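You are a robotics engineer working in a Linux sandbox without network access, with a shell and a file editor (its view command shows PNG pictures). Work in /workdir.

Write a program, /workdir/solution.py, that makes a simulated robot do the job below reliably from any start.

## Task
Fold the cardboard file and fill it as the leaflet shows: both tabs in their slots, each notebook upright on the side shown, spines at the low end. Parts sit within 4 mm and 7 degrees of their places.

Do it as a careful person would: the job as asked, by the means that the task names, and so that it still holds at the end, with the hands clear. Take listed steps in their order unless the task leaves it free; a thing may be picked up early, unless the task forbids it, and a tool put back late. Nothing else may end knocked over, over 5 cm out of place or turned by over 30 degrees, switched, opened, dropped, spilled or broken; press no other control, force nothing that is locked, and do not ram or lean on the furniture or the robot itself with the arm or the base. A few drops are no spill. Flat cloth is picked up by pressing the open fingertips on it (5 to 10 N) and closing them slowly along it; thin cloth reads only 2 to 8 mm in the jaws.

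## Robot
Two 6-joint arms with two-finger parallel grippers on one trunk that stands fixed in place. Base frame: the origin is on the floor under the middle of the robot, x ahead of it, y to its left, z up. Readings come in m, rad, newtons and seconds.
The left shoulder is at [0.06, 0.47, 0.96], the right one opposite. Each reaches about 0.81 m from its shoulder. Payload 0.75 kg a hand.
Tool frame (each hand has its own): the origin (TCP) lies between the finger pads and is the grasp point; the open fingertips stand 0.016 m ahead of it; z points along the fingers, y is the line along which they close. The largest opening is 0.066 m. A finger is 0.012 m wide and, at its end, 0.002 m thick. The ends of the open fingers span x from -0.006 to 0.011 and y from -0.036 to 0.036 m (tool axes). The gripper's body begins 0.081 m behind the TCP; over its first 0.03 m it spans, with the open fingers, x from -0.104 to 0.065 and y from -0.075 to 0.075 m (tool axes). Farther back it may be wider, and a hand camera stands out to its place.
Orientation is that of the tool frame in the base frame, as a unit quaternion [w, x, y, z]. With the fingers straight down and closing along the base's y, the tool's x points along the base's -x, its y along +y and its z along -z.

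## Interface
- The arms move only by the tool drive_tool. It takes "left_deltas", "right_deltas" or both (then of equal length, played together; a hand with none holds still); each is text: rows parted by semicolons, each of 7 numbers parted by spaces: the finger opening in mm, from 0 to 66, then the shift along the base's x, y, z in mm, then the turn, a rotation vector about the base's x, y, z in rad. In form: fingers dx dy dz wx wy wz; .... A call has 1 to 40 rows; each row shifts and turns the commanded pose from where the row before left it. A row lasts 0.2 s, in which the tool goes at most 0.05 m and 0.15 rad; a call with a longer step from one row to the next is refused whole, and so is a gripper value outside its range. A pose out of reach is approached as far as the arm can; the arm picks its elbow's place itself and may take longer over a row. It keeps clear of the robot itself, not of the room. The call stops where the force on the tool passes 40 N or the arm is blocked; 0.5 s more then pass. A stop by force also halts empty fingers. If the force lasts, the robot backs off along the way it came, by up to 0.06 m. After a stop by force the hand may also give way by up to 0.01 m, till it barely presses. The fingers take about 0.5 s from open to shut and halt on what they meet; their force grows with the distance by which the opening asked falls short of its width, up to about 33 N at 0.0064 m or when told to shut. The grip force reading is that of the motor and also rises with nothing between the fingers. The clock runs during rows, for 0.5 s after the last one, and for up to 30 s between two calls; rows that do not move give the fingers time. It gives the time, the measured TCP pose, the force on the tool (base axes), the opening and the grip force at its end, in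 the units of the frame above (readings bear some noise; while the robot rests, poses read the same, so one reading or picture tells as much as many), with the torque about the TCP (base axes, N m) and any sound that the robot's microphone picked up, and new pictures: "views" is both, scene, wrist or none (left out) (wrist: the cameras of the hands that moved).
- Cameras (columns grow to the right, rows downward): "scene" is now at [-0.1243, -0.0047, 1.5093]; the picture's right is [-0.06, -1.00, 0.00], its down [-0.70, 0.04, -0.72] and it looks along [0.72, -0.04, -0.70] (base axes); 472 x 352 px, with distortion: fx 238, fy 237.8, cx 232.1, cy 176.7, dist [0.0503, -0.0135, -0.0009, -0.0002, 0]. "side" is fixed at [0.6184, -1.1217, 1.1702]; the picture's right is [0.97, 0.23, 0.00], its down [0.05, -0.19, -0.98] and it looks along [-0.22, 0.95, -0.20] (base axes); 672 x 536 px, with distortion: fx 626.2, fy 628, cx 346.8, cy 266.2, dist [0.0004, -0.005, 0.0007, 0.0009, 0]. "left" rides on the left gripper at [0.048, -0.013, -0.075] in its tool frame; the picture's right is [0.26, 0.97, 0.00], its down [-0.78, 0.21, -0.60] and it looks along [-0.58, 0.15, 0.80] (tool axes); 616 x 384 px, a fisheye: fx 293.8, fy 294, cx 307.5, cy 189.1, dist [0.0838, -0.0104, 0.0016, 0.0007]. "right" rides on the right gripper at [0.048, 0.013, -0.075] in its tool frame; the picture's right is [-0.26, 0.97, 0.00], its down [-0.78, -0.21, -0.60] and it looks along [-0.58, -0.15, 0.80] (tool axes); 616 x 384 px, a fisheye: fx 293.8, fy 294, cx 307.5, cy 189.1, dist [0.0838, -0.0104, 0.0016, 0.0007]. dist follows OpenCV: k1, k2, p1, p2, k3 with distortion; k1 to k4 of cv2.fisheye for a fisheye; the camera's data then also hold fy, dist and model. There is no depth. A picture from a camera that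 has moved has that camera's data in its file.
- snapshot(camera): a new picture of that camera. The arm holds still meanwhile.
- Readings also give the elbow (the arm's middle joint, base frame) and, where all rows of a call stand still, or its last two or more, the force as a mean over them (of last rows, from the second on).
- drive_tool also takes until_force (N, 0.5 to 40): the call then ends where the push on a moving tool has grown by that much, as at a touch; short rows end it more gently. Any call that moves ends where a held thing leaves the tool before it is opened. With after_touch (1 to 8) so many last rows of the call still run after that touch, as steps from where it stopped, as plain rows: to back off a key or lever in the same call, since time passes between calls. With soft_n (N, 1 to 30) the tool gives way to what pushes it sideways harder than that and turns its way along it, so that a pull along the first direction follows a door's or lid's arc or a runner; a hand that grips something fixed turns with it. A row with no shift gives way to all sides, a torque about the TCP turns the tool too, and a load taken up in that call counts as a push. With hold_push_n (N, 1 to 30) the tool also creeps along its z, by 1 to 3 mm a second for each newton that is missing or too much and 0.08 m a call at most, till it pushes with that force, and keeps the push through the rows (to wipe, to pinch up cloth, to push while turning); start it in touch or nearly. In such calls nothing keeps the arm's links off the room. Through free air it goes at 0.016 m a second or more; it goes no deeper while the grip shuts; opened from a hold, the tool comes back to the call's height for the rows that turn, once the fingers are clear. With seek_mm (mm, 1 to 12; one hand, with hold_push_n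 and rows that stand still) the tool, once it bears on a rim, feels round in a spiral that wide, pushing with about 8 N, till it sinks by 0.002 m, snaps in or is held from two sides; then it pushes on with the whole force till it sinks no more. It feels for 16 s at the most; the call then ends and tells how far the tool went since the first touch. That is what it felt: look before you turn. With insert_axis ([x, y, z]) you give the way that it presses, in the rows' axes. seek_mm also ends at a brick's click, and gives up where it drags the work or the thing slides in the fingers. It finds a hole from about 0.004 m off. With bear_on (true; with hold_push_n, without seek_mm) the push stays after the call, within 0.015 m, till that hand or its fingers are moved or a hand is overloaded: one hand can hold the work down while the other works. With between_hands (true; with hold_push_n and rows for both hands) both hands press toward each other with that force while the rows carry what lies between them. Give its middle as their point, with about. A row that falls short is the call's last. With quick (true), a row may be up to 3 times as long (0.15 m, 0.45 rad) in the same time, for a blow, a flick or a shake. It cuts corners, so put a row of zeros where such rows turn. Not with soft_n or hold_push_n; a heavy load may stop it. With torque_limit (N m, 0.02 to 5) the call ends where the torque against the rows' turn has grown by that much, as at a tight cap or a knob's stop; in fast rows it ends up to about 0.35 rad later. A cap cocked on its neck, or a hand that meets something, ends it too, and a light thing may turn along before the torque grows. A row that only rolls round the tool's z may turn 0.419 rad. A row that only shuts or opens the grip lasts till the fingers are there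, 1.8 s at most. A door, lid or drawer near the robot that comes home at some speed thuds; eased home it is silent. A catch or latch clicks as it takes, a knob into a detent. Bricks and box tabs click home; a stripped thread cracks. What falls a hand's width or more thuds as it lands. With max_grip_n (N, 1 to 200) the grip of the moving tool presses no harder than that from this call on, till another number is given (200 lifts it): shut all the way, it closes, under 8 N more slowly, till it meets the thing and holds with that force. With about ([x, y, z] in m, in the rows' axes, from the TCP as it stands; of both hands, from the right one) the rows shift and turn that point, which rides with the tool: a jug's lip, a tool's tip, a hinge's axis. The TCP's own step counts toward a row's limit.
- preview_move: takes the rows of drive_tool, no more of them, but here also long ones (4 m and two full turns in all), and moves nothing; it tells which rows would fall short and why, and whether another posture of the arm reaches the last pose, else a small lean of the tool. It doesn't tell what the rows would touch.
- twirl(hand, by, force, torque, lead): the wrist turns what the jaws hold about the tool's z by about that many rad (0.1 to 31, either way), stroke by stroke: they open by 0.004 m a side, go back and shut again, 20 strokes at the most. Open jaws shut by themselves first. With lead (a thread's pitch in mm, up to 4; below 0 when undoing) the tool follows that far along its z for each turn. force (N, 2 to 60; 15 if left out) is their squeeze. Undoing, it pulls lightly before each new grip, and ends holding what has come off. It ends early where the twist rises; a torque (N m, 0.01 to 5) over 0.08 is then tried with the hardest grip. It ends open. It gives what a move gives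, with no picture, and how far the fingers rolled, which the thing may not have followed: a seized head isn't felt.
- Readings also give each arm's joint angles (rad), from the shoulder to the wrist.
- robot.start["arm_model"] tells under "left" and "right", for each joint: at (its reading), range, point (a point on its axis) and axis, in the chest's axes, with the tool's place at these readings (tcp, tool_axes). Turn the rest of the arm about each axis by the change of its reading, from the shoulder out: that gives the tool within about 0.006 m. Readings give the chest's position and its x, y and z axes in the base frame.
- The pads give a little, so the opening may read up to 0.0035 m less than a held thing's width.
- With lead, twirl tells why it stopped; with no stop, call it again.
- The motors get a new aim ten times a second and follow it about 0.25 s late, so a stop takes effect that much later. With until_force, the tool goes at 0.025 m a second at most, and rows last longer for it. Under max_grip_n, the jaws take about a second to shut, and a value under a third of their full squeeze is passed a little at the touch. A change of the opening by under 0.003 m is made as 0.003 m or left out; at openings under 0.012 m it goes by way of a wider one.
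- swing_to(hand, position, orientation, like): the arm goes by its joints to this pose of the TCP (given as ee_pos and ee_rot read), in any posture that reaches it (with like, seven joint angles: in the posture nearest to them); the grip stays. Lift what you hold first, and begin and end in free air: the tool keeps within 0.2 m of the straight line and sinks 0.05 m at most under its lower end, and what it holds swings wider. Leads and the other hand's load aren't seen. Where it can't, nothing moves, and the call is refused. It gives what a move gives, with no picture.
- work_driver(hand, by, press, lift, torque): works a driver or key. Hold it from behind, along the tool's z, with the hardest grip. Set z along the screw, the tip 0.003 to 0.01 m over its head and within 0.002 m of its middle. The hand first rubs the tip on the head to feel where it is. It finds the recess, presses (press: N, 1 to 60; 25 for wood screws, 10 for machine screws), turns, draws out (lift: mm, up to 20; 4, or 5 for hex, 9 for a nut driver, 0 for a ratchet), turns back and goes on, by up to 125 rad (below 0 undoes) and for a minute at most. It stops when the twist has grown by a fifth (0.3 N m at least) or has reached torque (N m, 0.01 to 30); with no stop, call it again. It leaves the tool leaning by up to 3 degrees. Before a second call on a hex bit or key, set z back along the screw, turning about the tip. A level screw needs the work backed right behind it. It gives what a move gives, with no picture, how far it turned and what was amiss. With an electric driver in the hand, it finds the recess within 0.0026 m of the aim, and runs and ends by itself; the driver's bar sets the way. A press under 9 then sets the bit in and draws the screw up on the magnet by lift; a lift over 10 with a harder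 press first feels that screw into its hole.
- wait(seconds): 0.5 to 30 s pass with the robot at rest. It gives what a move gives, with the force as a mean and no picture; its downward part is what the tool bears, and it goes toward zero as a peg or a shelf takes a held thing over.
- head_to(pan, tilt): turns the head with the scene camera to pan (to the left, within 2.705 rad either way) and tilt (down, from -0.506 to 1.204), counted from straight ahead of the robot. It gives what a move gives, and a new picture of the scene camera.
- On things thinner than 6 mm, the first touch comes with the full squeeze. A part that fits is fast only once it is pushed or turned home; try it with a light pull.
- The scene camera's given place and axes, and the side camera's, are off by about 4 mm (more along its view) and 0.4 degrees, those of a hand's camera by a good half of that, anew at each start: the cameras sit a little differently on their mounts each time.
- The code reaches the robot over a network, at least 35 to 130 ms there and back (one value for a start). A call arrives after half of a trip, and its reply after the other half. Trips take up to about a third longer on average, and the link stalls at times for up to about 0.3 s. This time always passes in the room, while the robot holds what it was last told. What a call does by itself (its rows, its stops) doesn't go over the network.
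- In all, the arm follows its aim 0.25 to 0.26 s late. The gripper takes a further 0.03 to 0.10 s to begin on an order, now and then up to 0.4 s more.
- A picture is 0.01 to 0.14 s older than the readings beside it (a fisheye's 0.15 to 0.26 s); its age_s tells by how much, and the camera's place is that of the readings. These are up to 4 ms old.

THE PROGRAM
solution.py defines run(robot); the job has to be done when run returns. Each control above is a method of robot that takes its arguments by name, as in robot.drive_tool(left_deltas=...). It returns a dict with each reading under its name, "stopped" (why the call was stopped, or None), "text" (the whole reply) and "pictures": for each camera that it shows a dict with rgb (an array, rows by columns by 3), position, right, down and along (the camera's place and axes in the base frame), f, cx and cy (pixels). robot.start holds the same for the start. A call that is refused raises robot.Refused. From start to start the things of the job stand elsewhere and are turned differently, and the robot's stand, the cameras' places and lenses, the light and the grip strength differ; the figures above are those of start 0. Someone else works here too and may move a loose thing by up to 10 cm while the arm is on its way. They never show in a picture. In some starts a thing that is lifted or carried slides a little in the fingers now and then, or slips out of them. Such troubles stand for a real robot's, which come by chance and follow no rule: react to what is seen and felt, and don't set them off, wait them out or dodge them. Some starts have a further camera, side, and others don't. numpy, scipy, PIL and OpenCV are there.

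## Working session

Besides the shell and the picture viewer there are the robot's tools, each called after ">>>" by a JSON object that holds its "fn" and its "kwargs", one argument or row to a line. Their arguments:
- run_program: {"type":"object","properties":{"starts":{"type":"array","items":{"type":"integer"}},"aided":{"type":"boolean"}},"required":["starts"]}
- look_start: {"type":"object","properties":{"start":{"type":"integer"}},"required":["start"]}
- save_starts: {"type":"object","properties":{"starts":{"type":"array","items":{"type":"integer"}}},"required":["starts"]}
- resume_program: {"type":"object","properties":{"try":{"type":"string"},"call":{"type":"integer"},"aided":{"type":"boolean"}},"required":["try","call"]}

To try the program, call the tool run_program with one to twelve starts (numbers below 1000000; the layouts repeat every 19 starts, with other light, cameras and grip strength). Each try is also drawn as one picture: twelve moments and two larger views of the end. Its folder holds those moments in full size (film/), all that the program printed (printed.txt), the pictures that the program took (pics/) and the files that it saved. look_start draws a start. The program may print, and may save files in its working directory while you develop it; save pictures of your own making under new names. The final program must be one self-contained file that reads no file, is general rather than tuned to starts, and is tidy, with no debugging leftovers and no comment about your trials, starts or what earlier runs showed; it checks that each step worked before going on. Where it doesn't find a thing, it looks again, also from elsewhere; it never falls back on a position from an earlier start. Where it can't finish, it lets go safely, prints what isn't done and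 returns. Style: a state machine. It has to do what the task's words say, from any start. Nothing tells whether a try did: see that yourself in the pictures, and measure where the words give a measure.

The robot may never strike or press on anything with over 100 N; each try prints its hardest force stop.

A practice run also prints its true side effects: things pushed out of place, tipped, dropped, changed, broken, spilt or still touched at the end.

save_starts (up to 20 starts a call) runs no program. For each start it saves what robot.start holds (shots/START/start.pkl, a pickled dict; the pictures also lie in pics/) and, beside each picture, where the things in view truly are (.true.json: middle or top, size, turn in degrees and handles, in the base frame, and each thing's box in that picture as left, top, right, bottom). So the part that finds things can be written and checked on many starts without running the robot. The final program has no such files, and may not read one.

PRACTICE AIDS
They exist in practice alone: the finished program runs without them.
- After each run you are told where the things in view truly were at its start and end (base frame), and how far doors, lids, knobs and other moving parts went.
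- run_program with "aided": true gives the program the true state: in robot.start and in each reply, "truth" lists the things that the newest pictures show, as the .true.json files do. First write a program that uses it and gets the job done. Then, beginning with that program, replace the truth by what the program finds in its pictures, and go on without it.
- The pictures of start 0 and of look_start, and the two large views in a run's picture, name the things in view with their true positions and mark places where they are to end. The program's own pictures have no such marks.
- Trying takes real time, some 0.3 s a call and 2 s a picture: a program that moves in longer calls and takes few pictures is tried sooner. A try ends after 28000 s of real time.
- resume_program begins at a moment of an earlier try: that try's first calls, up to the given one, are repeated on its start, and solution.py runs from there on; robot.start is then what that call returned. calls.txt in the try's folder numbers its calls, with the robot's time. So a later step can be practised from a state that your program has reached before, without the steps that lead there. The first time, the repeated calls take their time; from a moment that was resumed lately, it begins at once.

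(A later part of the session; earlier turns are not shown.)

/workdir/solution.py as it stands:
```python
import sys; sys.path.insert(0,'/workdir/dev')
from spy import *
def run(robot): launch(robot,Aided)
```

>>> {"fn": "run_program", "kwargs": {
  "starts": [12,17,5,9],
  "aided": true
}}

```text
start 12: the program ran to its end; ended at 843 s after 476 calls; force stops 0; side effects: none; picture: runs/070_start12/film.png
truly, at the start (base frame, m): cardboard file middle [0.368, 0.283, 0.741], turned -107.0 degrees; orange notebook middle [0.339, -0.138, 0.842], turned 1.0 degrees; green notebook middle [0.34, -0.21, 0.855], turned 1.0 degrees; notebook rack middle [0.339, -0.174, 0.775], turned -89.0 degrees; cardboard file tall outer wall middle [0.321, 0.132, 0.741], turned to -0.0 degrees (shut 90.0, open 0.0); cardboard file first side tall ear middle [0.25, 0.207, 0.741], turned to 0.0 degrees (shut 90.0, open 0.0); cardboard file tall wall top middle [0.302, 0.071, 0.741], turned to -0.0 degrees (shut 90.0, open 0.0); cardboard file tall inner wall middle [0.283, 0.012, 0.741], turned to -0.0 degrees (shut 90.0, open 0.0); cardboard file second side tall ear middle [0.422, 0.154, 0.741], turned to 0.0 degrees (shut 90.0, open 0.0); cardboard file first side middle [0.287, 0.296, 0.741], turned to -0.0 degrees (shut 90.0, open 0.0); cardboard file second side middle [0.443, 0.248, 0.741], turned to -0.0 degrees (shut 90.0, open 0.0); cardboard file first side low ear middle [0.344, 0.403, 0.741], turned to 0.0 degrees (shut 90.0, open 0.0); cardboard file second side low ear middle [0.456, 0.368, 0.741], turned to 0.0 degrees (shut 90.0, open 0.0); cardboard file low outer wall middle [0.406, 0.404, 0.741], turned to 0.0 degrees (shut 90.0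, open 0.0); cardboard file low wall top middle [0.416, 0.435, 0.741], turned to -0.0 degrees (shut 90.0, open 0.0)
truly, at the end (base frame, m): cardboard file middle [0.354, 0.237, 0.741], turned -36.0 degrees; orange notebook middle [0.339, -0.138, 0.842], turned 1.0 degrees; green notebook middle [0.34, -0.21, 0.855], turned 1.0 degrees; cardboard file second side middle [0.403, 0.285, 0.776], turned to 44.1 degrees (shut 90.0, open 0.0); blue plug middle [0.482, -0.579, 0.746], turned 0.0 degrees; cardboard file second side low ear middle [0.3, 0.328, 0.769], turned to 74.7 degrees (shut 90.0, open 0.0); cardboard file low inner wall middle [0.267, 0.3, 0.793], turned to 93.6 degrees (shut 90.0, open 0.0); cardboard file second side tall ear middle [0.471, 0.232, 0.791], turned to 73.0 degrees (shut 90.0, open 0.0); cardboard file low wall top middle [0.244, 0.317, 0.789], turned to 35.6 degrees (shut 90.0, open 0.0); green plug middle [0.58, -0.577, 0.746], turned 0.0 degrees; cardboard file low outer wall middle [0.259, 0.306, 0.764], turned to 49.4 degrees (shut 90.0, open 0.0); green plug middle [0.632, -0.585, 0.746], turned 0.0 degrees; cardboard file first side low ear middle [0.248, 0.258, 0.768], turned to 74.0 degrees (shut 90.0, open 0.0)
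truly, parts that move: cardboard file tall outer wall turns from 90 (shut) to 0 (open) degrees: -0 at the start, -1.8 to 90.9 on the way, 38.1 at the end; cardboard file first side tall ear turns from 90 (shut) to 0 (open) degrees: 0 at the start, 0 to 132.2 on the way, 72.3 at the end; cardboard file tall wall top turns from 90 (shut) to 0 (open) degrees: -0 at the start, -1.5 to 0.6 on the way, 0.3 at the end; cardboard file tall inner wall turns from 90 (shut) to 0 (open) degrees: -0 at the start, -1.4 to 0.7 on the way, 0.3 at the end; cardboard file second side tall ear turns from 90 (shut) to 0 (open) degrees: 0 at the start, 0 to 133.1 on the way, 73 at the end; cardboard file first side turns from 90 (shut) to 0 (open) degrees: -0 at the start, -0 to 95.2 on the way, 37.5 at the end; cardboard file second side turns from 90 (shut) to 0 (open) degrees: -0 at the start, -0 to 95.2 on the way, 44.1 at the end; cardboard file first side low ear turns from 90 (shut) to 0 (open) degrees: 0 at the start, 0 to 136 on the way, 74 at the end

start 17: the program ran to its end; ended at 987 s after 553 calls; force stops 0; side effects: none; picture: runs/070_start17/film.png
truly, at the start (base frame, m): cardboard file middle [0.476, 0.315, 0.741], turned -85.0 degrees; orange notebook middle [0.462, -0.075, 0.842], turned -27.0 degrees; green notebook middle [0.429, -0.139, 0.855], turned -27.0 degrees; cardboard file first side tall ear middle [0.395, 0.2, 0.741], turned to 0.0 degrees (shut 90.0, open 0.0); cardboard file first side middle [0.395, 0.297, 0.741], turned to -0.0 degrees (shut 90.0, open 0.0); blue plug middle [0.532, -0.529, 0.746], turned 0.0 degrees; cardboard file tall outer wall middle [0.489, 0.158, 0.741], turned to 0.0 degrees (shut 90.0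, open 0.0); cardboard file first side low ear middle [0.408, 0.417, 0.741], turned to 0.0 degrees (shut 90.0, open 0.0); cardboard file tall wall top middle [0.495, 0.094, 0.741], turned to -0.0 degrees (shut 90.0, open 0.0); green plug middle [0.63, -0.527, 0.746], turned 0.0 degrees; cardboard file second side middle [0.558, 0.311, 0.741], turned to -0.0 degrees (shut 90.0, open 0.0); cardboard file low outer wall middle [0.465, 0.441, 0.741], turned to 0.0 degrees (shut 90.0, open 0.0); cardboard file second side tall ear middle [0.574, 0.216, 0.741], turned to 0.0 degrees (shut 90.0, open 0.0); cardboard file low wall top middle [0.462, 0.474, 0.741], turned to -0.0 degrees (shut 90.0, open 0.0); cardboard file second side low ear middle [0.525, 0.427, 0.741], turned to 0.0 degrees (shut 90.0, open 0.0); cardboard file tall inner wall middle [0.5, 0.032, 0.741], turned to -0.0 degrees (shut 90.0, open 0.0)
truly, at the end (base frame, m): cardboard file middle [0.512, 0.682, 0.741], turned -111.0 degrees; orange notebook middle [0.462, -0.075, 0.842], turned -27.0 degrees; green notebook middle [0.429, -0.139, 0.855], turned -27.0 degrees; cardboard file tall inner wall middle [0.46, 0.55, 0.862], turned to 92.6 degrees (shut 90.0, open 0.0); cardboard file tall wall top middle [0.443, 0.507, 0.826], turned to 10.7 degrees (shut 90.0, open 0.0); cardboard file tall outer wall middle [0.46, 0.55, 0.782], turned to 42.4 degrees (shut 90.0, open 0.0); cardboard file second side tall ear middle [0.541, 0.565, 0.787], turned to 70.7 degrees (shut 90.0, open 0.0); cardboard file first side tall ear middle [0.413, 0.616, 0.789], turned to 70.3 degrees (shut 90.0, open 0.0); blue plug middle [0.532, -0.529, 0.746], turned 0.0 degrees; cardboard file second side middle [0.574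, 0.645, 0.772], turned to 37.0 degrees (shut 90.0, open 0.0); cardboard file first side middle [0.443, 0.697, 0.774], turned to 39.9 degrees (shut 90.0, open 0.0); green plug middle [0.63, -0.527, 0.746], turned 0.0 degrees
truly, parts that move: cardboard file first side tall ear turns from 90 (shut) to 0 (open) degrees: 0 at the start, 0 to 134 on the way, 70.3 at the end; cardboard file first side turns from 90 (shut) to 0 (open) degrees: -0 at the start, -0 to 95.4 on the way, 39.9 at the end; cardboard file tall outer wall turns from 90 (shut) to 0 (open) degrees: 0 at the start, -1.4 to 93.9 on the way, 42.4 at the end; cardboard file first side low ear turns from 90 (shut) to 0 (open) degrees: 0 at the start, 0 to 136.1 on the way, 79.8 at the end; cardboard file tall wall top turns from 90 (shut) to 0 (open) degrees: -0 at the start, -1.6 to 24.9 on the way, 10.7 at the end; cardboard file second side turns from 90 (shut) to 0 (open) degrees: -0 at the start, -0 to 95.3 on the way, 37 at the end; cardboard file low outer wall turns from 90 (shut) to 0 (open) degrees: 0 at the start, -0.4 to 96.1 on the way, 79.5 at the end; cardboard file second side tall ear turns from 90 (shut) to 0 (open) degrees: 0 at the start, 0 to 132.2 on the way, 70.7 at the end

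start 5: the program ran to its end; ended at 1019 s after 554 calls; force stops 0; side effects: none; picture: runs/070_start5/film.png
truly, at the start (base frame, m): cardboard file middle [0.419, 0.108, 0.741], turned -96.0 degrees; orange notebook middle [0.377, -0.295, 0.842], turned -5.0 degrees; green notebook middle [0.371, -0.367, 0.855], turned -5.0 degrees; cardboard file first side middle [0.337, 0.104, 0.741], turned to -0.0 degrees (shut 90.0, open 0.0); cardboard file first side tall ear middle [0.319, 0.01, 0.741], turned to 0.0 degrees (shut 90.0, open 0.0); cardboard file tall outer wall middle [0.403, -0.049, 0.741], turned to 0.0 degrees (shut 90.0, open 0.0); notebook rack middle [0.374, -0.331, 0.775], turned -95.0 degrees; cardboard file second side middle [0.499, 0.088, 0.741], turned to -0.0 degrees (shut 90.0, open 0.0); cardboard file first side low ear middle [0.372, 0.22, 0.741], turned to 0.0 degrees (shut 90.0, open 0.0); cardboard file second side tall ear middle [0.498, -0.008, 0.741], turned to 0.0 degrees (shut 90.0, open 0.0); cardboard file tall wall top middle [0.397, -0.113, 0.741], turned to -0.0 degrees (shut 90.0, open 0.0); cardboard file low outer wall middle [0.432, 0.234, 0.741], turned to 0.0 degrees (shut 90.0, open 0.0); cardboard file tall inner wall middle [0.391, -0.175, 0.741], turned to -0.0 degrees (shut 90.0, open 0.0); cardboard file second side low ear middle [0.488, 0.209, 0.741], turned to 0.0 degrees (shut 90.0, open 0.0); cardboard file low wall top middle [0.435, 0.266, 0.741], turned to -0.0 degrees (shut 90.0, open 0.0); cardboard file low inner wall middle [0.438, 0.297, 0.741], turned to -0.0 degrees (shut 90.0, open 0.0)
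truly, at the end (base frame, m): cardboard file middle [0.522, 0.534, 0.741], turned -138.0 degrees; orange notebook middle [0.377, -0.295, 0.842], turned -5.0 degrees; green notebook middle [0.371, -0.367, 0.855], turned -5.0 degrees; cardboard file tall inner wall middle [0.418, 0.442, 0.86], turned to 92.5 degrees (shut 90.0, open 0.0); cardboard file tall wall top middle [0.382, 0.409, 0.827], turned to 13.3 degrees (shut 90.0, open 0.0); cardboard file first side tall ear middle [0.403, 0.52, 0.788], turned to 67.4 degrees (shut 90.0, open 0.0); cardboard file tall outer wall middle [0.416, 0.44, 0.783], turned to 42.9 degrees (shut 90.0, open 0.0); cardboard file second side tall ear middle [0.493, 0.418, 0.789], turned to 67.8 degrees (shut 90.0, open 0.0); cardboard file first side middle [0.467, 0.579, 0.773], turned to 39.6 degrees (shut 90.0, open 0.0); cardboard file second side middle [0.56, 0.475, 0.774], turned to 40.2 degrees (shut 90.0, open 0.0); cardboard file low wall top middle [0.599, 0.603, 0.8], turned to 85.7 degrees (shut 90.0, open 0.0); notebook rack middle [0.374, -0.331, 0.775], turned -95.0 degrees; cardboard file low inner wall middle [0.593, 0.598, 0.772], turned to 93.5 degrees (shut 90.0, open 0.0); cardboard file first side low ear middle [0.565, 0.631, 0.769], turned to 80.7 degrees (shut 90.0, open 0.0); cardboard file low outer wall middle [0.599, 0.602, 0.77], turned to 80.4 degrees (shut 90.0, open 0.0); cardboard file second side low ear middle [0.623, 0.566, 0.769], turned to 80.6 degrees (shut 90.0, open 0.0)
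truly, parts that move: cardboard file first side turns from 90 (shut) to 0 (open) degrees: -0 at the start, -0 to 95.2 on the way, 39.6 at the end; cardboard file first side tall ear turns from 90 (shut) to 0 (open) degrees: 0 at the start, 0 to 133.7 on the way, 67.4 at the end; cardboard file tall outer wall turns from 90 (shut) to 0 (open) degrees: 0 at the start, -1.9 to 93.5 on the way, 42.9 at the end; cardboard file second side turns from 90 (shut) to 0 (open) degrees: -0 at the start, -0 to 95.4 on the way, 40.2 at the end; cardboard file first side low ear turns from 90 (shut) to 0 (open) degrees: 0 at the start, 0 to 135.9 on the way, 80.7 at the end; cardboard file second side tall ear turns from 90 (shut) to 0 (open) degrees: 0 at the start, 0 to 132.7 on the way, 67.8 at the end; cardboard file tall wall top turns from 90 (shut) to 0 (open) degrees: -0 at the start, -0.1 to 29 on the way, 13.3 at the end; cardboard file low outer wall turns from 90 (shut) to 0 (open) degrees: 0 at the start, -0.7 to 95.1 on the way, 80.4 at the end

start 9: the program ran to its end; ended at 1160 s after 679 calls; force stops 0; side effects: mf on the floor; picture: runs/070_start9/film.png
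truly, at the start (base frame, m): cardboard file middle [0.349, 0.27, 0.741], turned -73.0 degrees; orange notebook middle [0.61, -0.061, 0.842], turned 23.0 degrees; green notebook middle [0.638, -0.128, 0.855], turned 23.0 degrees; cardboard file second side middle [0.43, 0.283, 0.741], turned to -0.0 degrees (shut 90.0, open 0.0); cardboard file second side tall ear middle [0.466, 0.194, 0.741], turned to 0.0 degrees (shut 90.0, open 0.0); cardboard file first side middle [0.274, 0.235, 0.741], turned to -0.0 degrees (shut 90.0, open 0.0); cardboard file tall outer wall middle [0.395, 0.119, 0.741], turned to 0.0 degrees (shut 90.0, open 0.0); cardboard file first side tall ear middle [0.294, 0.141, 0.741], turned to 0.0 degrees (shut 90.0, open 0.0); cardboard file second side low ear middle [0.373, 0.39, 0.741], turned to 0.0 degrees (shut 90.0, open 0.0); cardboard file low outer wall middle [0.312, 0.391, 0.741], turned to 0.0 degrees (shut 90.0, open 0.0); cardboard file first side low ear middle [0.261, 0.356, 0.741], turned to 0.0 degrees (shut 90.0, open 0.0); cardboard file low wall top middle [0.302, 0.422, 0.741], turned to -0.0 degrees (shut 90.0, open 0.0); cardboard file tall wall top middle [0.414, 0.058, 0.741], turned to -0.0 degrees (shut 90.0, open 0.0); file leaflet middle [0.636, 0.4, 0.873], turned -46.0 degrees; cardboard file low inner wall middle [0.293, 0.452, 0.741], turned to -0.0 degrees (shut 90.0, open 0.0); cardboard file tall inner wall middle [0.432, -0.002, 0.741], turned to -0.0 degrees (shut 90.0, open 0.0)
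truly, at the end (base frame, m): cardboard file middle [0.633, -0.328, 0.025], turned -65.0 degrees; orange notebook middle [0.61, -0.061, 0.842], turned 23.0 degrees; green notebook middle [0.638, -0.128, 0.855], turned 23.0 degrees; file leaflet middle [0.636, 0.4, 0.873], turned -46.0 degrees; blue cloth middle [0.389, 0.743, 0.761], its own corners [[0.342, 0.836, 0.741], [0.367, 0.726, 0.741], [0.441, 0.614, 0.741], [0.426, 0.844, 0.744]], 24% lying open
truly, parts that move: cardboard file second side turns from 90 (shut) to 0 (open) degrees: -0 at the start, -0 to 95.3 on the way, 39.7 at the end; cardboard file second side tall ear turns from 90 (shut) to 0 (open) degrees: 0 at the start, 0 to 133.2 on the way, 72.6 at the end; cardboard file first side turns from 90 (shut) to 0 (open) degrees: -0 at the start, -0 to 95.4 on the way, 43.1 at the end; cardboard file tall outer wall turns from 90 (shut) to 0 (open) degrees: 0 at the start, -1.3 to 91.8 on the way, 33.7 at the end; cardboard file first side tall ear turns from 90 (shut) to 0 (open) degrees: 0 at the start, 0 to 128.6 on the way, 70.9 at the end; cardboard file second side low ear turns from 90 (shut) to 0 (open) degrees: 0 at the start, 0 to 135.7 on the way, 74.2 at the end; cardboard file low outer wall turns from 90 (shut) to 0 (open) degrees: 0 at the start, -0.8 to 93.8 on the way, 56.2 at the end; cardboard file first side low ear turns from 90 (shut) to 0 (open) degrees: 0 at the start, 0 to 135.5 on the way, 73.4 at the end
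```

```bash
cd /workdir; dev/o | cut -c1-170
```

```text
070_start12
  47 begin                        @368,283,-107 F 0/0/0 S 0/0/0 L 0/0/0 T 0/0/0  
  64 lift first low ear:0(0.49)   @362,267,-106 F 0/28/0 S 0/0/0 L 0/0/0 T 0/0/0  
  84 crease first low ear:0(0.43) @365,267,-106 F 0/76/0 S 0/0/0 L 0/0/0 T 0/0/0  
 103 lift first side:0(0.31)      @362,266,-106 F 23/74/0 S 1/0/0 L 1/0/0? T 0/0/0  
 124 crease first tall ear:6(0.24) @368,262,-107 F 22/74/73 S 0/0/0 L 0/0/0 T 0/0/0  
 141 lift second low ear:0(0.67)  @365,255,-107 F 22/74/73 S 0/30/0 L 0/0/0 T 0/0/0  
 161 crease second low ear:0(0.41) @367,255,-107 F 22/74/73 S 0/75/0 L 0/0/0 T 0/0/0  
 180 lift second side:0(0.47)     @366,255,-108 F 22/74/73 S 24/75/0 L 0/0/0? T 0/0/0  
 201 crease second tall ear:5(0.27) @359,257,-107 F 21/74/73 S 22/75/73 L 0/0/0 T 0/0/0  
 218 slide l [380 240 -50]        @380,242,-49 F 21/74/73 S 22/75/73 L 0/0/0 T 0/0/0  
 239 fold first side:1(0.49)      @381,245,-49 F 51/74/73 S 23/75/73 L 0/0/0 T 0/0/0  
 259 fold second side:0(0.46)     @379,247,-50 F 49/74/73 S 51/75/73 L 0/0/0 T 0/0/0?  
 276 raise tall wall:17(0.32)     @377,244,-48 F 49/74/73 S 50/75/73 L -6/9/20 T 39/0/1  
 293 raise low wall:15(0.27)      @380,245,-49 F 48/74/73 S 47/75/73 L 48/9/20 T 40/0/1  
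 311 curl low wall:1(0.36)        @375,251,-49 F 48/74/73 S 47/75/73 L 50/41/28 T 39/0/1  
 325 slide l [340 380 -80]        @339,381,-80 F 48/74/73 S 46/75/73 L 50/41/28 T 39/0/1  
 349 latch low wall:0(0.44)       @338,367,-96 F 48/74/73 S 46/75/73 L 44/45/55 T 42/0/0 TILT 48  slip
 372 latch low wall:1(0.48)       @354,290,-105 F 48/74/73 S 50/75/73 L 39/42/44 T 42/0/0 TILT 49  
 395 latch low wall:0(0.57)       @344,203,-106 F 36/74/72 S 49/75/73 L 13/54/30 T 38/0/0  
 410 slide l [360 380 -70]        @361,381,-70 F 36/74/72 S 49/75/73 L 13/54/30 T 38/0/0  
 427 raise low wall:9(0.29)       @363,382,-70 F 37/74/72 S 46/75/73 L 49/54/30 T 36/-1/-1  
 451 latch low wall:1(0.46)       @343,345,-55 F 37/74/72 S 46/75/73 L 49/37/92 T 38/0/0  
 475 latch low wall:1(0.34)       @354,237,-36 F 38/74/72 S 44/75/73 L 49/36/94 T 38/0/0  
END (look)  sim 843 real 1145
070_start17
  48 begin                        @475,315,-85 F 0/0/0 S 0/0/0 L 0/0/0 T 0/0/0  
  65 lift first low ear:0(0.60)   @475,310,-84 F 0/30/0 S 0/0/0 L 0/0/0 T 0/0/0  
  85 crease first low ear:0(0.41) @477,309,-85 F 0/75/0 S 0/0/0 L 0/0/0 T 0/0/0  
 102 lift first side:4(0.31)      @476,309,-85 F 17/74/0 S 1/0/0 L 1/0/0 T 0/0/0  
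 122 crease first tall ear:0(0.29) @484,309,-86 F 15/74/74 S 0/0/0 L 0/0/0 T 0/0/0  
 139 lift second low ear:0(0.46)  @484,305,-87 F 15/74/74 S 0/32/0 L 0/0/0 T 0/0/0  
 159 crease second low ear:2(0.37) @485,306,-87 F 15/74/74 S 0/75/0 L 0/0/0 T 0/0/0  
 176 lift second side:1(0.22)     @487,306,-87 F 15/74/74 S 24/73/0 L 1/0/0 T 0/0/0  
 194 slide l [400 420 -60]        @400,418,-60 F 15/74/74 S 24/73/0 L 0/0/0 T 0/0/0?  
 216 crease second tall ear:6(0.31) @396,415,-59 F 15/74/74 S 22/73/73 L 0/0/0 T 0/0/0?  
 237 fold first side:3(0.45)      @397,419,-59 F 51/73/74 S 22/73/73 L 0/0/0 T 0/0/0  
 258 fold second side:0(0.30)     @396,421,-59 F 49/73/74 S 51/73/73 L 0/0/0 T 0/0/0?  
 274 raise tall wall:17(0.33)     @396,415,-57 F 49/73/74 S 50/73/73 L 1/1/1 T 38/1/1  
 291 raise low wall:9(0.27)       @397,418,-57 F 48/74/74 S 48/73/73 L 50/1/1 T 40/-1/-1  
 310 curl low wall:0(0.69)        @397,420,-57 F 48/74/74 S 47/73/73 L 52/17/0 T 39/-1/-1  slip
 328 curl low wall:1(0.69)        @396,419,-58 F 48/74/74 S 47/73/73 L 52/74/0 T 38/-1/-1  
 352 latch low wall:0(0.51)       @404,402,-58 F 48/85/74 S 47/85/73 L 85/85/94 T 38/-1/-1  slip slip slip click
 366 slide l [ 420  420 -110]     @422,423,-110 F 48/85/74 S 47/85/73 L 85/85/94 T 37/-1/-1  
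 384 crease tall wall:2(0.41)     @418,426,-110 F 48/85/74 S 47/85/73 L 85/85/94 T 36/1/50  
 408 curl tall wall:0(0.53)       @430,455,-112 F 46/85/58 S 46/85/58 L 84/85/94 T 37/8/94  
 431 curl tall wall:1(0.56)       @454,517,-113 F 42/82/55 S 41/82/56 L 82/85/94 T 22/8/95  
 449 raise tall wall:18(0.36)     @453,518,-113 F 42/82/71 S 41/82/71 L 82/85/94 T 43/8/92  
 473 curl tall wall:0(0.34)       @468,562,-112 F 42/82/55 S 41/82/55 L 82/85/94 T 37/10/95  
 495 curl tall wall:1(0.47)       @489,621,-112 F 40/80/57 S 38/80/58 L 80/85/94 T 16/10/94  
 513 raise tall wall:10(0.39)     @488,622,-112 F 40/80/71 S 38/80/71 L 80/85/94 T 43/10/93  
 535 curl tall wall:1(0.26)       @511,678,-112 F 40/80/56 S 37/80/58 L 80/85/94 T 27/11/96  
 552 raise tall wall:8(0.26)      @512,683,-112 F 40/80/70 S 37/80/71 L 80/85/94 T 42/11/93  
END (look)  sim 987 real 1345
070_start5
  48 begin                        @419,108,-96 F 0/0/0 S 0/0/0 L 0/0/0 T 0/0/0?  
  65 lift first low ear:0(0.56)   @419,104,-96 F 0/31/0 S 0/0/0 L 0/0/0 T 0/0/0  
  85 crease first low ear:0(0.35) @419,103,-96 F 0/75/0 S 0/0/0 L 0/0/0 T 0/0/0  
 103 lift first side:1(0.25)      @416,103,-96 F 23/73/0 S 1/0/0 L 1/0/0 T 0/0/0?  
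 120 slide l [ 420  180 -110]     @422,182,-110 F 23/73/0 S 1/0/0 L 0/0/0 T 0/0/0  
 140 crease first tall ear:0(0.35) @428,178,-110 F 21/73/74 S 0/0/0 L 1/0/0 T 0/0/0  
 157 lift second low ear:0(0.41)  @426,174,-111 F 21/73/74 S 0/31/0 L 0/0/0 T 0/0/0  
 178 crease second low ear:2(0.38) @428,173,-111 F 21/73/74 S 0/75/0 L 0/0/0 T 0/0/0  
 196 lift second side:4(0.38)     @427,174,-111 F 21/73/74 S 17/74/0 L 1/0/0 T 0/0/0  
 214 slide l [ 500  440 -140]     @501,440,-140 F 21/73/74 S 17/74/0 L 0/0/0? T 0/0/0  
 234 crease second tall ear:1(0.35) @492,445,-139 F 21/73/74 S 15/74/74 L 0/0/1 T 0/0/0  
 255 fold first side:0(0.75)      @491,444,-138 F 51/73/74 S 15/74/74 L 0/0/1 T 0/0/0  
 276 fold second side:7(0.30)     @490,445,-138 F 49/73/74 S 51/74/74 L 0/0/1 T 0/0/0  slip
 294 raise tall wall:18(0.34)     @492,445,-138 F 48/73/74 S 50/74/74 L 0/0/1 T 39/1/1  
 313 slide l [440 400 -90]        @440,402,-91 F 48/73/74 S 49/74/74 L 0/0/0 T 38/1/1  
 331 raise low wall:2(0.27)       @441,399,-91 F 48/73/74 S 49/74/74 L 50/1/1 T 42/1/1  
 350 curl low wall:0(0.71)        @440,404,-91 F 48/73/74 S 49/74/74 L 52/69/6 T 40/1/1  
 374 latch low wall:0(0.57)       @438,385,-91 F 48/85/74 S 48/85/74 L 85/86/94 T 39/1/1  slip click slip
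 390 crease tall wall:0(0.36)     @441,385,-91 F 48/85/74 S 48/85/74 L 85/86/94 T 39/1/48  
 413 curl tall wall:0(0.29)       @440,419,-89 F 45/84/58 S 46/84/59 L 84/86/94 T 41/11/92  
 436 curl tall wall:1(0.53)       @439,465,-89 F 44/84/58 S 45/84/59 L 84/86/94 T 37/12/93  
 458 curl tall wall:0(0.35)       @437,532,-89 F 43/83/58 S 43/83/59 L 83/86/94 T 14/12/94  
 473 slide l [ 440  460 -140]     @440,460,-140 F 43/83/58 S 43/83/59 L 83/86/94 T 14/12/94  
 491 raise tall wall:16(0.46)     @442,461,-140 F 43/83/72 S 43/83/72 L 83/86/94 T 43/12/92  
 513 curl tall wall:1(0.42)       @476,493,-139 F 42/83/57 S 43/83/57 L 83/86/94 T 38/13/94  
 535 curl tall wall:1(0.31)       @520,532,-139 F 40/81/54 S 40/81/54 L 80/86/94 T 28/13/96  
 553 raise tall wall:8(0.33)      @522,534,-138 F 40/81/67 S 40/81/68 L 80/86/94 T 43/13/92  
END (look)  sim 1019 real 1471
070_start9
  48 begin                        @349,270,-73 F 0/0/0 S 0/0/0 L 0/0/0 T 0/0/0  
  65 lift first low ear:0(0.32)   @350,268,-73 F 0/33/0 S 0/0/0 L 0/0/0 T 0/0/0  
  86 crease first low ear:2(0.24) @345,267,-74 F 0/75/0 S 0/0/0 L 0/0/0 T 0/0/0?  
 103 slide l [420 180 -90]        @420,181,-90 F 0/75/0 S 0/0/0 L 1/0/0 T 0/0/0  
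 120 lift first side:4(0.25)      @418,182,-90 F 18/73/0 S 1/0/0 L 1/0/0 T 0/0/0  
 140 crease first tall ear:4(0.23) @429,179,-91 F 16/73/71 S 0/0/0 L 0/0/0 T 0/0/0  
 157 lift second low ear:0(0.45)  @430,178,-91 F 16/73/71 S 0/31/0 L 0/0/0 T 0/0/0  
 175 slide l [320 260 -70]        @325,258,-70 F 16/73/71 S 0/31/0 L 0/0/0 T 0/0/0  
 196 crease second low ear:0(0.35) @322,256,-71 F 16/73/71 S 0/75/0 L 0/0/0 T 0/0/0  
 214 lift second side:4(0.25)     @325,257,-71 F 16/73/71 S 17/74/0 L 0/0/0 T 0/0/0  
 234 crease second tall ear:6(0.26) @320,253,-69 F 16/73/71 S 15/74/74 L 0/0/0 T 0/0/0  
 253 slide l [420 160 -10]        @422,160,-10 F 16/73/71 S 15/74/73 L 0/0/0 T 0/0/0  
 275 fold first side:6(0.24)      @424,163,-9 F 51/73/71 S 16/74/73 L 0/0/0 T 0/0/0  
 296 fold second side:4(0.41)     @420,159,-10 F 49/73/71 S 51/74/73 L 0/0/0 T 0/0/0  slip
 314 raise tall wall:17(0.37)     @417,159,-10 F 48/73/71 S 50/74/73 L 0/1/1 T 39/1/1  
 333 raise low wall:15(0.28)      @419,159,-11 F 48/73/71 S 49/74/73 L 49/1/1 T 41/1/1  
 348 slide l [320 300  70]        @315,303,70 F 46/73/71 S 49/74/73 L 49/1/1 T 41/1/1  
 368 curl low wall:0(0.51)        @308,296,70 F 46/73/71 S 49/74/73 L 50/9/5 T 39/1/1  slip
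 388 curl low wall:1(0.61)        @302,290,71 F 46/73/71 S 49/74/73 L 50/12/6 T 38/1/1  slip
 407 curl low wall:0(0.51)        @302,284,71 F 46/73/71 S 49/74/73 L 51/65/8 T 38/1/1  
 430 latch low wall:1(0.38)       @309,301,71 F 46/85/71 S 48/85/73 L 85/82/97 T 38/1/1  slip slip slip click
 451 crease tall wall:3(0.43)     @305,301,71 F 46/85/71 S 48/85/73 L 85/82/97 T 37/1/48  
 474 curl tall wall:0(0.46)       @293,268,74 F 44/84/56 S 44/84/58 L 84/82/97 T 36/42/92  
 488 slide l [400 260 180]        @405,261,-180 F 44/83/56 S 44/83/58 L 83/79/100 T 38/42/92  
 510 latch tall wall:1(0.47)      @405,261,-180 F 44/83/56 S 44/83/58 L 83/79/100 T 38/43/93  SHORT left hand out of reach, approached as far as the arm can: row 4 (row 4
 532 latch tall wall:2(0.52)      @480,261,-180 F 40/73/60 S 40/74/60 L 50/76/58 T 47/54/95  SHORT left hand out of reach, approached as far as the arm can: row 4 (row 4:
 547 slide l [ 380  260 -170]     @381,263,-170 F 40/73/60 S 40/74/60 L 50/76/58 T 46/54/94  
 570 latch low wall:1(0.36)       @315,199,157 F 41/74/71 S 40/74/67 L 57/66/57 T 59/54/95 TILT 60  
 593 latch low wall:1(0.28)       @279,182,-180 F 34/74/71 S 38/74/72 L 57/66/57 T 68/49/109 TILT 68  
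 614 fold first side:0(0.44)      @279,182,-180 F 34?/74?/71? S 38?/74?/72? L 57?/66?/57? T 68?/49?/109? TILT 99  thud, thud
 635 fold first side:2(0.40)      @279,182,-180 F 34?/74?/71? S 38?/74?/72? L 57?/66?/57? T 68?/49?/109? TILT 99  
 656 fold first side:4(0.52)      @279,182,-180 F 34?/74?/71? S 38?/74?/72? L 57?/66?/57? T 68?/49?/109? TILT 99  
 678 fold first side:0(0.44)      @279,182,-180 F 34?/74?/71? S 38?/74?/72? L 57?/66?/57? T 68?/49?/109? TILT 99  
END (look)  sim 1160 real 1577
```

```bash
cd /workdir; sed -n '94,98p' dev/ops.py | cut -c1-250; grep -n "^def xz" -A2 dev/ops_old.py | cut -c1-250; grep -n "def tool" -A4 dev/*.py | cut -c1-220 | head; sed -n '292,311p' runs/070_start17/calls.txt | tr '\n' ';'; ls runs/070_start17 runs/070_start17/film | head -40 | tr '\n' ' '; grep -l "250" runs/06*/out.txt runs/05*/out.txt 2>/dev/null | tr '\n' ' '
```

```text
def xz(e,x,z,pitch,y=(0,1,0)):
    """tool with its tip at (e*x,0,z); pitch 90 is straight down, less leans out over the end"""
    zz=np.array([-e*cs(pitch)[0],0,-cs(pitch)[1]]); return G((e*x,0,z),zz,y if y is not None else (zz[2],0,-zz[0]))
def chainxz(e,h1,h2,h3,s):
    L=120.9 if e>0 else 58.1; return np.array([97.2,1.5])+L*cs(h1)+6.9*cs(h1+h2)+s*cs(h1+h2+h3)
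91:def xz(e,x,z,pitch,y=(0,1,0)):
92-    """tool with its tip at (e*x,0,z); pitch 90 is straight down, less leans out over the end"""
93-    zz=np.array([-e*cs(pitch)[0],0,-cs(pitch)[1]]); return G((e*x,0,z),zz,y if y is not None else (zz[2],0,-zz[0]))
dev/bot.py:100:def tool(F,p,z,y,tip=(0,0,0.016)):
dev/bot.py-101-    R=F[:3,:3]@frame_zy(z,y); return T(R,F[:3,:3]@(np.array(p)/1000)+F[:3,3]-R@np.array(tip))
dev/bot.py-102-def dirv(az,pitch): az,pitch=np.radians([az,pitch]); return np.array([np.cos(az)*np.cos(pitch),np.sin(az)*np.cos(pitch),-np.sin(pitch)])
dev/bot.py-103-def local(F,M,tip=(0,0,0.016)): return (inv(F)@M@np.r_[tip,1])[:3]*1000
dev/bot.py-104-def touch(b,A,P,z,F,tip=(0,0,0.016),step=2.5,verbose=False):
292 523.8 s drive_tool;293 524.6 s drive_tool;294 525.4 s drive_tool;295 527.8 s drive_tool;296 529.7 s drive_tool;297 533.6 s drive_tool;298 534.9 s drive_tool;299 536.8 s drive_tool;300 538.1 s drive_tool;301 540.1 s drive_tool;302 542.2 s wait;303 543.4 s drive_tool;304 545.4 s drive_tool;305 546.1 s drive_tool;306 548.9 s swing_to;307 549.7 s drive_tool;308 551.4 s swing_to;309 552.2 s drive_tool;310 554.4 s swing_to;311 555.2 s drive_tool;runs/070_start17: calls.txt data.pkl film film.png mark102.pkl mark122.pkl mark139.pkl mark159.pkl mark176.pkl mark194.pkl mark216.pkl mark237.pkl mark258.pkl mark274.pkl mark291.pkl mark310.pkl mark328.pkl mark352.pkl mark366.pkl mark384.pkl mark408.pkl mark431.pkl mark449.pkl mark473.pkl mark48.pkl mark495.pkl mark513.pkl mark535.pkl mark552.pkl mark65.pkl mark85.pkl out.txt pics printed.txt solution.py start.pkl  runs/070_start17/film: 00_0s.png runs/065_start5/out.txt runs/051_start5/out.txt runs/056_start5/out.txt runs/059_start5/out.txt 
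```

```bash
cd /workdir; ls runs/070_start17/pics | wc -l; ls runs/070_start17/pics | head -5; cut -c1-170 runs/065_start5/out.txt | head -24; sed -n 1,12p runs/065_start5/solution.py | cut -c1-200
```

```text
206
000_left.json
000_left.png
000_right.json
000_right.png
000_scene.json
begin fs 48 fste 75 fsle 85 ss 49 sste 79 ssle 85 tow 41 twt 4 tiw 46 low 85 lwt 88 liw 91 [431. 294. 740.] [-105.    0.   -0.] op 29.9 [ 3.1 -5.6 -2.3]
variant 2
margin 0.45 0 0
  pinched fs 48 fste 75 fsle 85 ss 49 sste 79 ssle 85 tow 40 twt 4 tiw 46 low 85 lwt 88 liw 91 [432. 294. 740.] [-105.   -0.   -0.] op 51.3 [-0.8  1.   0.5]
      tip [193.2   0.4 179.9] err [ 0.2  0.  -2.6 -0.1  0.2  0.2]
  bent fs 48 fste 75 fsle 85 ss 49 sste 79 ssle 85 tow 56 twt 7 tiw 65 low 85 lwt 88 liw 91 [434. 300. 740.] [-105.   -0.    0.] op 51.3 [ 8.  -3.8  0.2]
      tip [109.9  -0.2 181.7] err [ 0.3 -0.9 -0.6  0.1 -0.1 -0. ]
  bent fs 48 fste 75 fsle 85 ss 49 sste 79 ssle 85 tow 72 twt 12 tiw 84 low 85 lwt 88 liw 91 [433. 303. 740.] [-105.    0.   -0.] op 51.3 [-6.9 -0.4  2.4]
      tip [ 45.2   0.3 143.6] err [ 0.4 -1.1  2.4 -0.1 -0.2 -0.1]
  curl fs 48 fste 88 fsle 85 ss 49 sste 88 ssle 85 tow 89 twt 14 tiw 121 low 85 lwt 88 liw 91 [434. 307. 740.] [-104.   -0.    0.] op 51.7 [ 8.3 -2.1 -2.2]
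      tip [30.8  1.1 59.2] err [ 0.1 -0.3  0.1 -0.1  0.2  0.1]
  250 fs 48 fste 85 fsle 85 ss 49 sste 85 ssle 85 tow 84 twt 14 tiw 145 low 85 lwt 88 liw 91 [434. 307. 740.] [-104.   -0.    0.] op 51.7 [-3.9  1.4  4.4]
      tip [67.8  1.2 37.9] err [ 0.8 -1.3  1.8 -0.3  0.   0.5]
  260 fs 48 fste 79 fsle 85 ss 49 sste 79 ssle 85 tow 77 twt 14 tiw 153 low 85 lwt 88 liw 91 [434. 308. 740.] [-104.    0.    0.] op 51.3 [-5.4  2.3  7.2]
      tip [85.2  1.2 35.3] err [ 1.3 -2.4  3.2 -0.5  0.1  0.6]
  sink fs 48 fste 79 fsle 85 ss 49 sste 79 ssle 85 tow 77 twt 16 tiw 154 low 85 lwt 88 liw 91 [435. 308. 740.] [-105.    0.   -0.] op 51.3 [-7.6  2.3 10.9]
      tip [90.1  1.6 32.9] err [ 1.4 -4.3  5.7 -0.5 -0.   0.1]
  sink fs 48 fste 83 fsle 85 ss 49 sste 83 ssle 85 tow 83 twt 25 tiw 150 low 85 lwt 88 liw 91 [437. 308. 740.] [-105.    0.   -0.] op 51.3 [-8.6  0.9 15.7]
      tip [94.2  1.7 28. ] err [ 2.3 -7.8  9.  -1.  -0.4  0.2]
  sink fs 48 fste 82 fsle 85 ss 49 sste 82 ssle 85 tow 81 twt 86 tiw 91 low 85 lwt 88 liw 91 [438. 308. 740.] [-105.    0.   -0.] op 51.3 [-9.7  3.9 20.3]
      tip [93.   1.6 23. ] err [ 2.9 -6.7 11.7 -0.9 -0.5  0.2]
done fs 48 fste 76 fsle 85 ss 49 sste 79 ssle 85 tow 48 twt 48 tiw 92 low 85 lwt 88 liw 91 [436. 314. 740.] [-105.   -0.   -0.] op 66.0 [-1.7 -0.3 -4.5]
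MARK curled 34 500.9
variant 0
import sys; sys.path.insert(0,'/workdir/dev')
from ops import *
def run(robot):
    b=Bot(robot,OFF5); L,R=b.L,b.R
    F,a=show(b,'begin')
    F,a=perform(b,F,a,lambda a:[tallcurl(a,p) for p in (70,62,80)],need=0.1); b.mark('curled')
    if a['tiw']+a['twt']+a['tow']<130: return
    F,a=perform(b,F,a,lambda a:[tallpinch(a,p) for p in (60,70,80)],need=0.1); b.mark('tall')
```

```bash
cd /workdir; for r in 047 048 049 050 052 053 054 055 057 058; do f=runs/${r}_start5/out.txt; [ -f $f ] || continue; echo "== $r: $(grep -o "\(curl\|pinch\|crease\|straddle\)([^)]*)" runs/${r}_start5/solution.py | tr '\n' ' ' | cut -c1-120)"; grep -v "tip \[\|^margin\|^variant\|^MARK" $f | sed -E 's/fs -?[0-9]+ fste (-?[0-9]+) fsle -?[0-9]+ ss -?[0-9]+ sste -?[0-9]+ ssle -?[0-9]+ tow (-?[0-9]+) twt (-?[0-9]+) tiw (-?[0-9]+) low (-?[0-9]+) lwt (-?[0-9]+) liw (-?[0-9]+) \[ *([0-9]+)\. +([0-9]+)\. +([0-9]+)\.\].*/T\2,\3,\4 L\5,\6,\7 @\8,\9/' | sed 's/^ *//' | cut -c1-60 | tr '\n' ';' | cut -c1-1000; echo; done
```

```text
== 047: 
begin {'sste': 57, 'ss': 14, 'fste': 53, 'fs': 16, 'ssle': 7;under {'sste': 57, 'ss': 14, 'fste': 53, 'fs': 16, 'ssle': 7;nip {'sste': 57, 'ss': 14, 'fste': 53, 'fs': 16, 'ssle': 73,;TEXT ['stopped in row 4 (left hand): the held thing left the;grip 22 {'sste': 57, 'ss': 37, 'fste': 53, 'fs': 17, 'ssle':;fold {'sste': 57, 'ss': 95, 'fste': 53, 'fs': 17, 'ssle': 73;done {'sste': 57, 'ss': 47, 'fste': 53, 'fs': 17, 'ssle': 73;move -0.05 -> [   0.41    0.32 -110.  ] 0.51 440;done {'sste': 57, 'ss': 47, 'fste': 53, 'fs': 17, 'ssle': 73;under {'sste': 57, 'ss': 47, 'fste': 53, 'fs': 17, 'ssle': 7;nip {'sste': 57, 'ss': 47, 'fste': 53, 'fs': 17, 'ssle': 73,;grip 22 {'sste': 57, 'ss': 47, 'fste': 53, 'fs': 37, 'ssle':;fold {'sste': 57, 'ss': 46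, 'fste': 53, 'fs': 96, 'ssle': 73;done {'sste': 57, 'ss': 46, 'fste': 53, 'fs': 48, 'ssle': 73;

== 048: 
begin {'sste': 57, 'ss': 14, 'fste': 53, 'fs': 16, 'ssle': 7;under {'sste': 57, 'ss': 14, 'fste': 53, 'fs': 16, 'ssle': 7;nip {'sste': 57, 'ss': 15, 'fste': 53, 'fs': 16, 'ssle': 73,;TEXT ['stopped in row 4 (left hand): the held thing left the;grip 35 {'sste': 57, 'tow': 3, 'ss': 47, 'fste': 53, 'fs': 1;fold {'sste': 57, 'tow': 1, 'ss': 96, 'fste': 53, 'fs': 19, ;done {'sste': 57, 'ss': 52, 'fste': 53, 'fs': 20, 'ssle': 72;move -0.09 -> [   0.44    0.32 -110.  ] 0.44 305;done {'sste': 57, 'ss': 52, 'fste': 53, 'fs': 20, 'ssle': 72;under {'sste': 57, 'ss': 52, 'fste': 53, 'fs': 20, 'ssle': 7;nip {'sste': 57, 'ss': 52, 'fste': 53, 'fs': 19, 'ssle': 72,;grip 36 {'sste': 57, 'ss': 51, 'fste': 53, 'fs': 44, 'ssle':;fold {'sste': 57, 'ss': 51, 'fste': 53, 'fs': 97, 'ssle': 72;done {'sste': 57, 'ss': 51, 'fste': 52, 'fs': 54, 'ssle': 72;grip {'sste': 57, 'ss': 51, 'fste': 52, 'fs': 52, 'ssle': 72;half {'sste': 57, 'tow': 49, 'ss': 51, 'fste': 71, 'fs': 76,;pitched {'sste': 92, 'tow': 92, 'ss'

== 049: curl(a,1) 
begin {'fsle': 70, 'low': 1, 'lwt': 1, 'liw': 1, 'fs': 17} [;done {'fsle': 70, 'lwt': 1, 'liw': 1, 'fs': 17, 'fste': 76} ;done {'fsle': 70, 'lwt': 1, 'liw': 1, 'ssle': 28, 'fs': 17, ;done {'fsle': 70, 'lwt': 1, 'liw': 1, 'ssle': 77, 'fs': 17, ;down {'fsle': 70, 'lwt': 1, 'liw': 1, 'ssle': 77, 'fs': 17, ;pinched {'fsle': 70, 'lwt': 1, 'liw': 1, 'ssle': 77, 'fs': 1;rolled {'fsle': 70, 'lwt': 1, 'liw': 1, 'ssle': 77, 'fs': 17;done {'fsle': 70, 'lwt': 1, 'liw': 1, 'ssle': 77, 'fs': 17, ;

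== 050: 
begin {'lwt': 1, 'liw': 1, 'fsle': 70, 'ssle': 77, 'fs': 17,;grip {'lwt': 1, 'liw': 1, 'fsle': 70, 'ssle': 77, 'fs': 17, ;bent {'lwt': 1, 'liw': 1, 'fsle': 70, 'ssle': 39, 'fs': 17, ;45 {'lwt': 1, 'liw': 1, 'fsle': 70, 'ssle': 39, 'fs': 17, 's;rolled {'lwt': 1, 'liw': 1, 'fsle': 70, 'ssle': 38, 'fs': 17;back {'lwt': 1, 'liw': 1, 'fsle': 70, 'ssle': 77, 'fs': 17, ;done {'lwt': 1, 'liw': 1, 'fsle': 70, 'ssle': 76, 'fs': 17, ;

== 052: 
begin {'ssle': 75, 'lwt': 1, 'liw': 1, 'fsle': 70, 'ss': 24,;under {'ssle': 75, 'lwt': 1, 'liw': 1, 'fsle': 70, 'ss': 23,;nip {'ssle': 75, 'lwt': 1, 'liw': 1, 'fsle': 70, 'ss': 22, ';grip 20 {'ssle': 75, 'lwt': 1, 'liw': 1, 'fsle': 70, 'ss': 2;fold {'ssle': 75, 'lwt': 1, 'liw': 1, 'fsle': 70, 'ss': 22, ;done {'ssle': 75, 'lwt': 1, 'liw': 1, 'fsle': 70, 'ss': 22, ;

== 053: curl(a,-1) pinch(a,-1) curl(a,1) pinch(a,1) 
begin {'ssle': 75, 'lwt': 1, 'liw': 1, 'fsle': 70, 'ss': 24,;done {'ssle': 75, 'fsle': 70, 'ss': 22, 'fs': 17, 'sste': 77;done {'ssle': 75, 'fsle': 70, 'ss': 52, 'fs': 17, 'sste': 76;move -0.39 -> [   0.46    0.27 -100.  ] 0.61 456;done {'ssle': 75, 'fsle': 70, 'ss': 51, 'fs': 17, 'sste': 76;done {'ssle': 75, 'fsle': 70, 'ss': 50, 'fs': 52, 'sste': 76;move 0.08 -> [   0.44    0.3  -110.  ] 0.42 187;done {'ssle': 75, 'fsle': 70, 'ss': 50, 'fs': 51, 'sste': 76;grip {'ssle': 75, 'fsle': 70, 'ss': 50, 'fs': 49, 'sste': 76;half {'ssle': 75, 'fsle': 70, 'ss': 50, 'fs': 78, 'sste': 76;pitched {'ssle': 75, 'fsle': 70, 'ss': 50, 'fs': 57, 'sste':;done {'ssle': 75, 'fsle': 70, 'ss': 49, 'fs': 49, 'sste': 79;done {'ssle': 75, 'low': 49, 'lwt': 1, 'liw': 1, 'fsle': 74,;pinched {'ssle': 75, 'low': 48, 'lwt': 1, 'liw': 2, 'fsle': ;bent {'ssle': 89, 'low': 90, 'lwt': 14, 'liw': 13, 'fsle': 8;curl 180 {'ssle': 90, 'low': 90, 'lwt': 86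, 'liw': 9, 'fsle';curl 220 {'ssle': 88, 'low': 88, 'lwt': 131, 'liw

== 054: curl(a,1,p0=p) pinch(a,1) curl(a,-1,p0=p) pinch(a,-1) 
begin {'fs': 52, 'fste': 75, 'fsle': 70, 'ss': 50, 'sste': 7;done {'fs': 51, 'fste': 75, 'fsle': 70, 'ss': 50, 'sste': 76;pinched {'fs': 51, 'fste': 75, 'fsle': 70, 'ss': 50, 'sste':;bent {'fs': 51, 'fste': 75, 'fsle': 70, 'ss': 50, 'sste': 76;bent {'fs': 51, 'fste': 75, 'fsle': 70, 'ss': 50, 'sste': 76;bent {'fs': 51, 'fste': 75, 'fsle': 70, 'ss': 50, 'sste': 76;in {'fs': 51, 'fste': 75, 'fsle': 70, 'ss': 50, 'sste': 76, ;level {'fs': 51, 'fste': 75, 'fsle': 70, 'ss': 50, 'sste': 7;curled {'fs': 51, 'fste': 75, 'fsle': 70, 'ss': 50, 'sste': ;done {'fs': 51, 'fste': 75, 'fsle': 70, 'ss': 50, 'sste': 76;down {'fs': 51, 'fste': 75, 'fsle': 70, 'ss': 50, 'sste': 76;dragged {'fs': 51, 'fste': 75, 'fsle': 70, 'ss': 50, 'sste':;deep {'fs': 51, 'fste': 75, 'fsle': 70, 'ss': 50, 'sste': 76;closing {'fs': 51, 'fste': 75, 'fsle': 70, 'ss': 50, 'sste':;closing {'fs': 51, 'fste': 75, 'fsle': 70, 'ss': 50, 'sste':;closing {'fs': 51, 'fste': 75, 'fsle': 70, 'ss': 50, 'sste':;shut {'fs': 51, 'fste': 

== 055: pinch(a,-1) 
begin {'fs': 48, 'ss': 49, 'lwt': 83, 'fsle': 74, 'ssle': 75;down {'liw': 5, 'fs': 48, 'ss': 49, 'lwt': 136, 'fsle': 74, ;dragged {'liw': 4, 'fs': 48, 'ss': 49, 'lwt': 124, 'fsle': 7;deep {'liw': 5, 'fs': 48, 'ss': 49, 'lwt': 124, 'fsle': 76, ;closing {'liw': 6, 'fs': 48, 'ss': 49, 'lwt': 124, 'fsle': 7;closing {'liw': 6, 'fs': 48, 'ss': 48, 'lwt': 124, 'fsle': 7;closing {'liw': 6, 'fs': 48, 'ss': 48, 'lwt': 124, 'fsle': 7;shut {'liw': 6, 'fs': 48, 'ss': 48, 'lwt': 124, 'fsle': 79, ;TEXT ['stopped in row 4 (left hand): the held thing left the;done {'liw': 6, 'fs': 48, 'ss': 48, 'lwt': 124, 'fsle': 70, ;

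== 057: curl(a,-1) pinch(a,-1) 
begin T41,4,44 L49,1,42 @441,320;pinched fs 48 fste 75 fsle 74 ss 49 sste 79 ssle 75 tow 41 t;bent T40,4,43 L70,4,58 @430,279;curl 190 T40,4,43 L76,11,93 @430,278;curl 220 T40,4,43 L83,11,115 @431,277;curl 240 T40,4,43 L85,11,132 @429,276;done fs 48 fste 75 fsle 74 ss 49 sste 79 ssle 75 tow 40 twt ;down fs 48 fste 75 fsle 74 ss 49 sste 79 ssle 75 tow 40 twt ;dragged fs 48 fste 75 fsle 74 ss 49 sste 79 ssle 75 tow 38 t;deep fs 48 fste 75 fsle 74 ss 49 sste 79 ssle 75 tow 38 twt ;closing fs 48 fste 75 fsle 74 ss 49 sste 79 ssle 75 tow 38 t;closing T38,4,42 L49,7,65 @414,214;closing T38,4,42 L46,34,38 @413,215;shut T38,4,42 L46,36,36 @413,215;pushed T38,4,42 L45,39,33 @412,215;done T38,4,42 L45,17,56 @413,214;

== 058: curl(a,-1) pinch(a,-1) 
begin T41,4,44 L49,1,42 @441,320;pinched fs 48 fste 75 fsle 74 ss 49 sste 79 ssle 75 tow 41 t;bent T40,4,43 L71,5,58 @432,288;curl T40,4,43 L80,11,125 @431,285;pull T40,4,43 L85,11,135 @431,285;pull T40,4,43 L93,12,143 @431,285;sink T40,4,43 L102,15,148 @431,285;sink T40,4,43 L106,33,133 @433,284;done T40,4,43 L59,14,82 @427,278;down T40,4,43 L64,20,116 @427,278;dragged T38,4,43 L71,16,82 @420,243;deep T38,4,43 L70,16,82 @420,242;closing T38,4,42 L46,14,110 @414,224;closing T38,4,42 L34,12,124 @413,221;closing T38,4,42 L32,12,126 @414,223;shut T38,4,42 L31,11,127 @413,223;pushed T38,4,42 L25,11,132 @413,222;done T38,4,42 L31,8,111 @416,237;
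```

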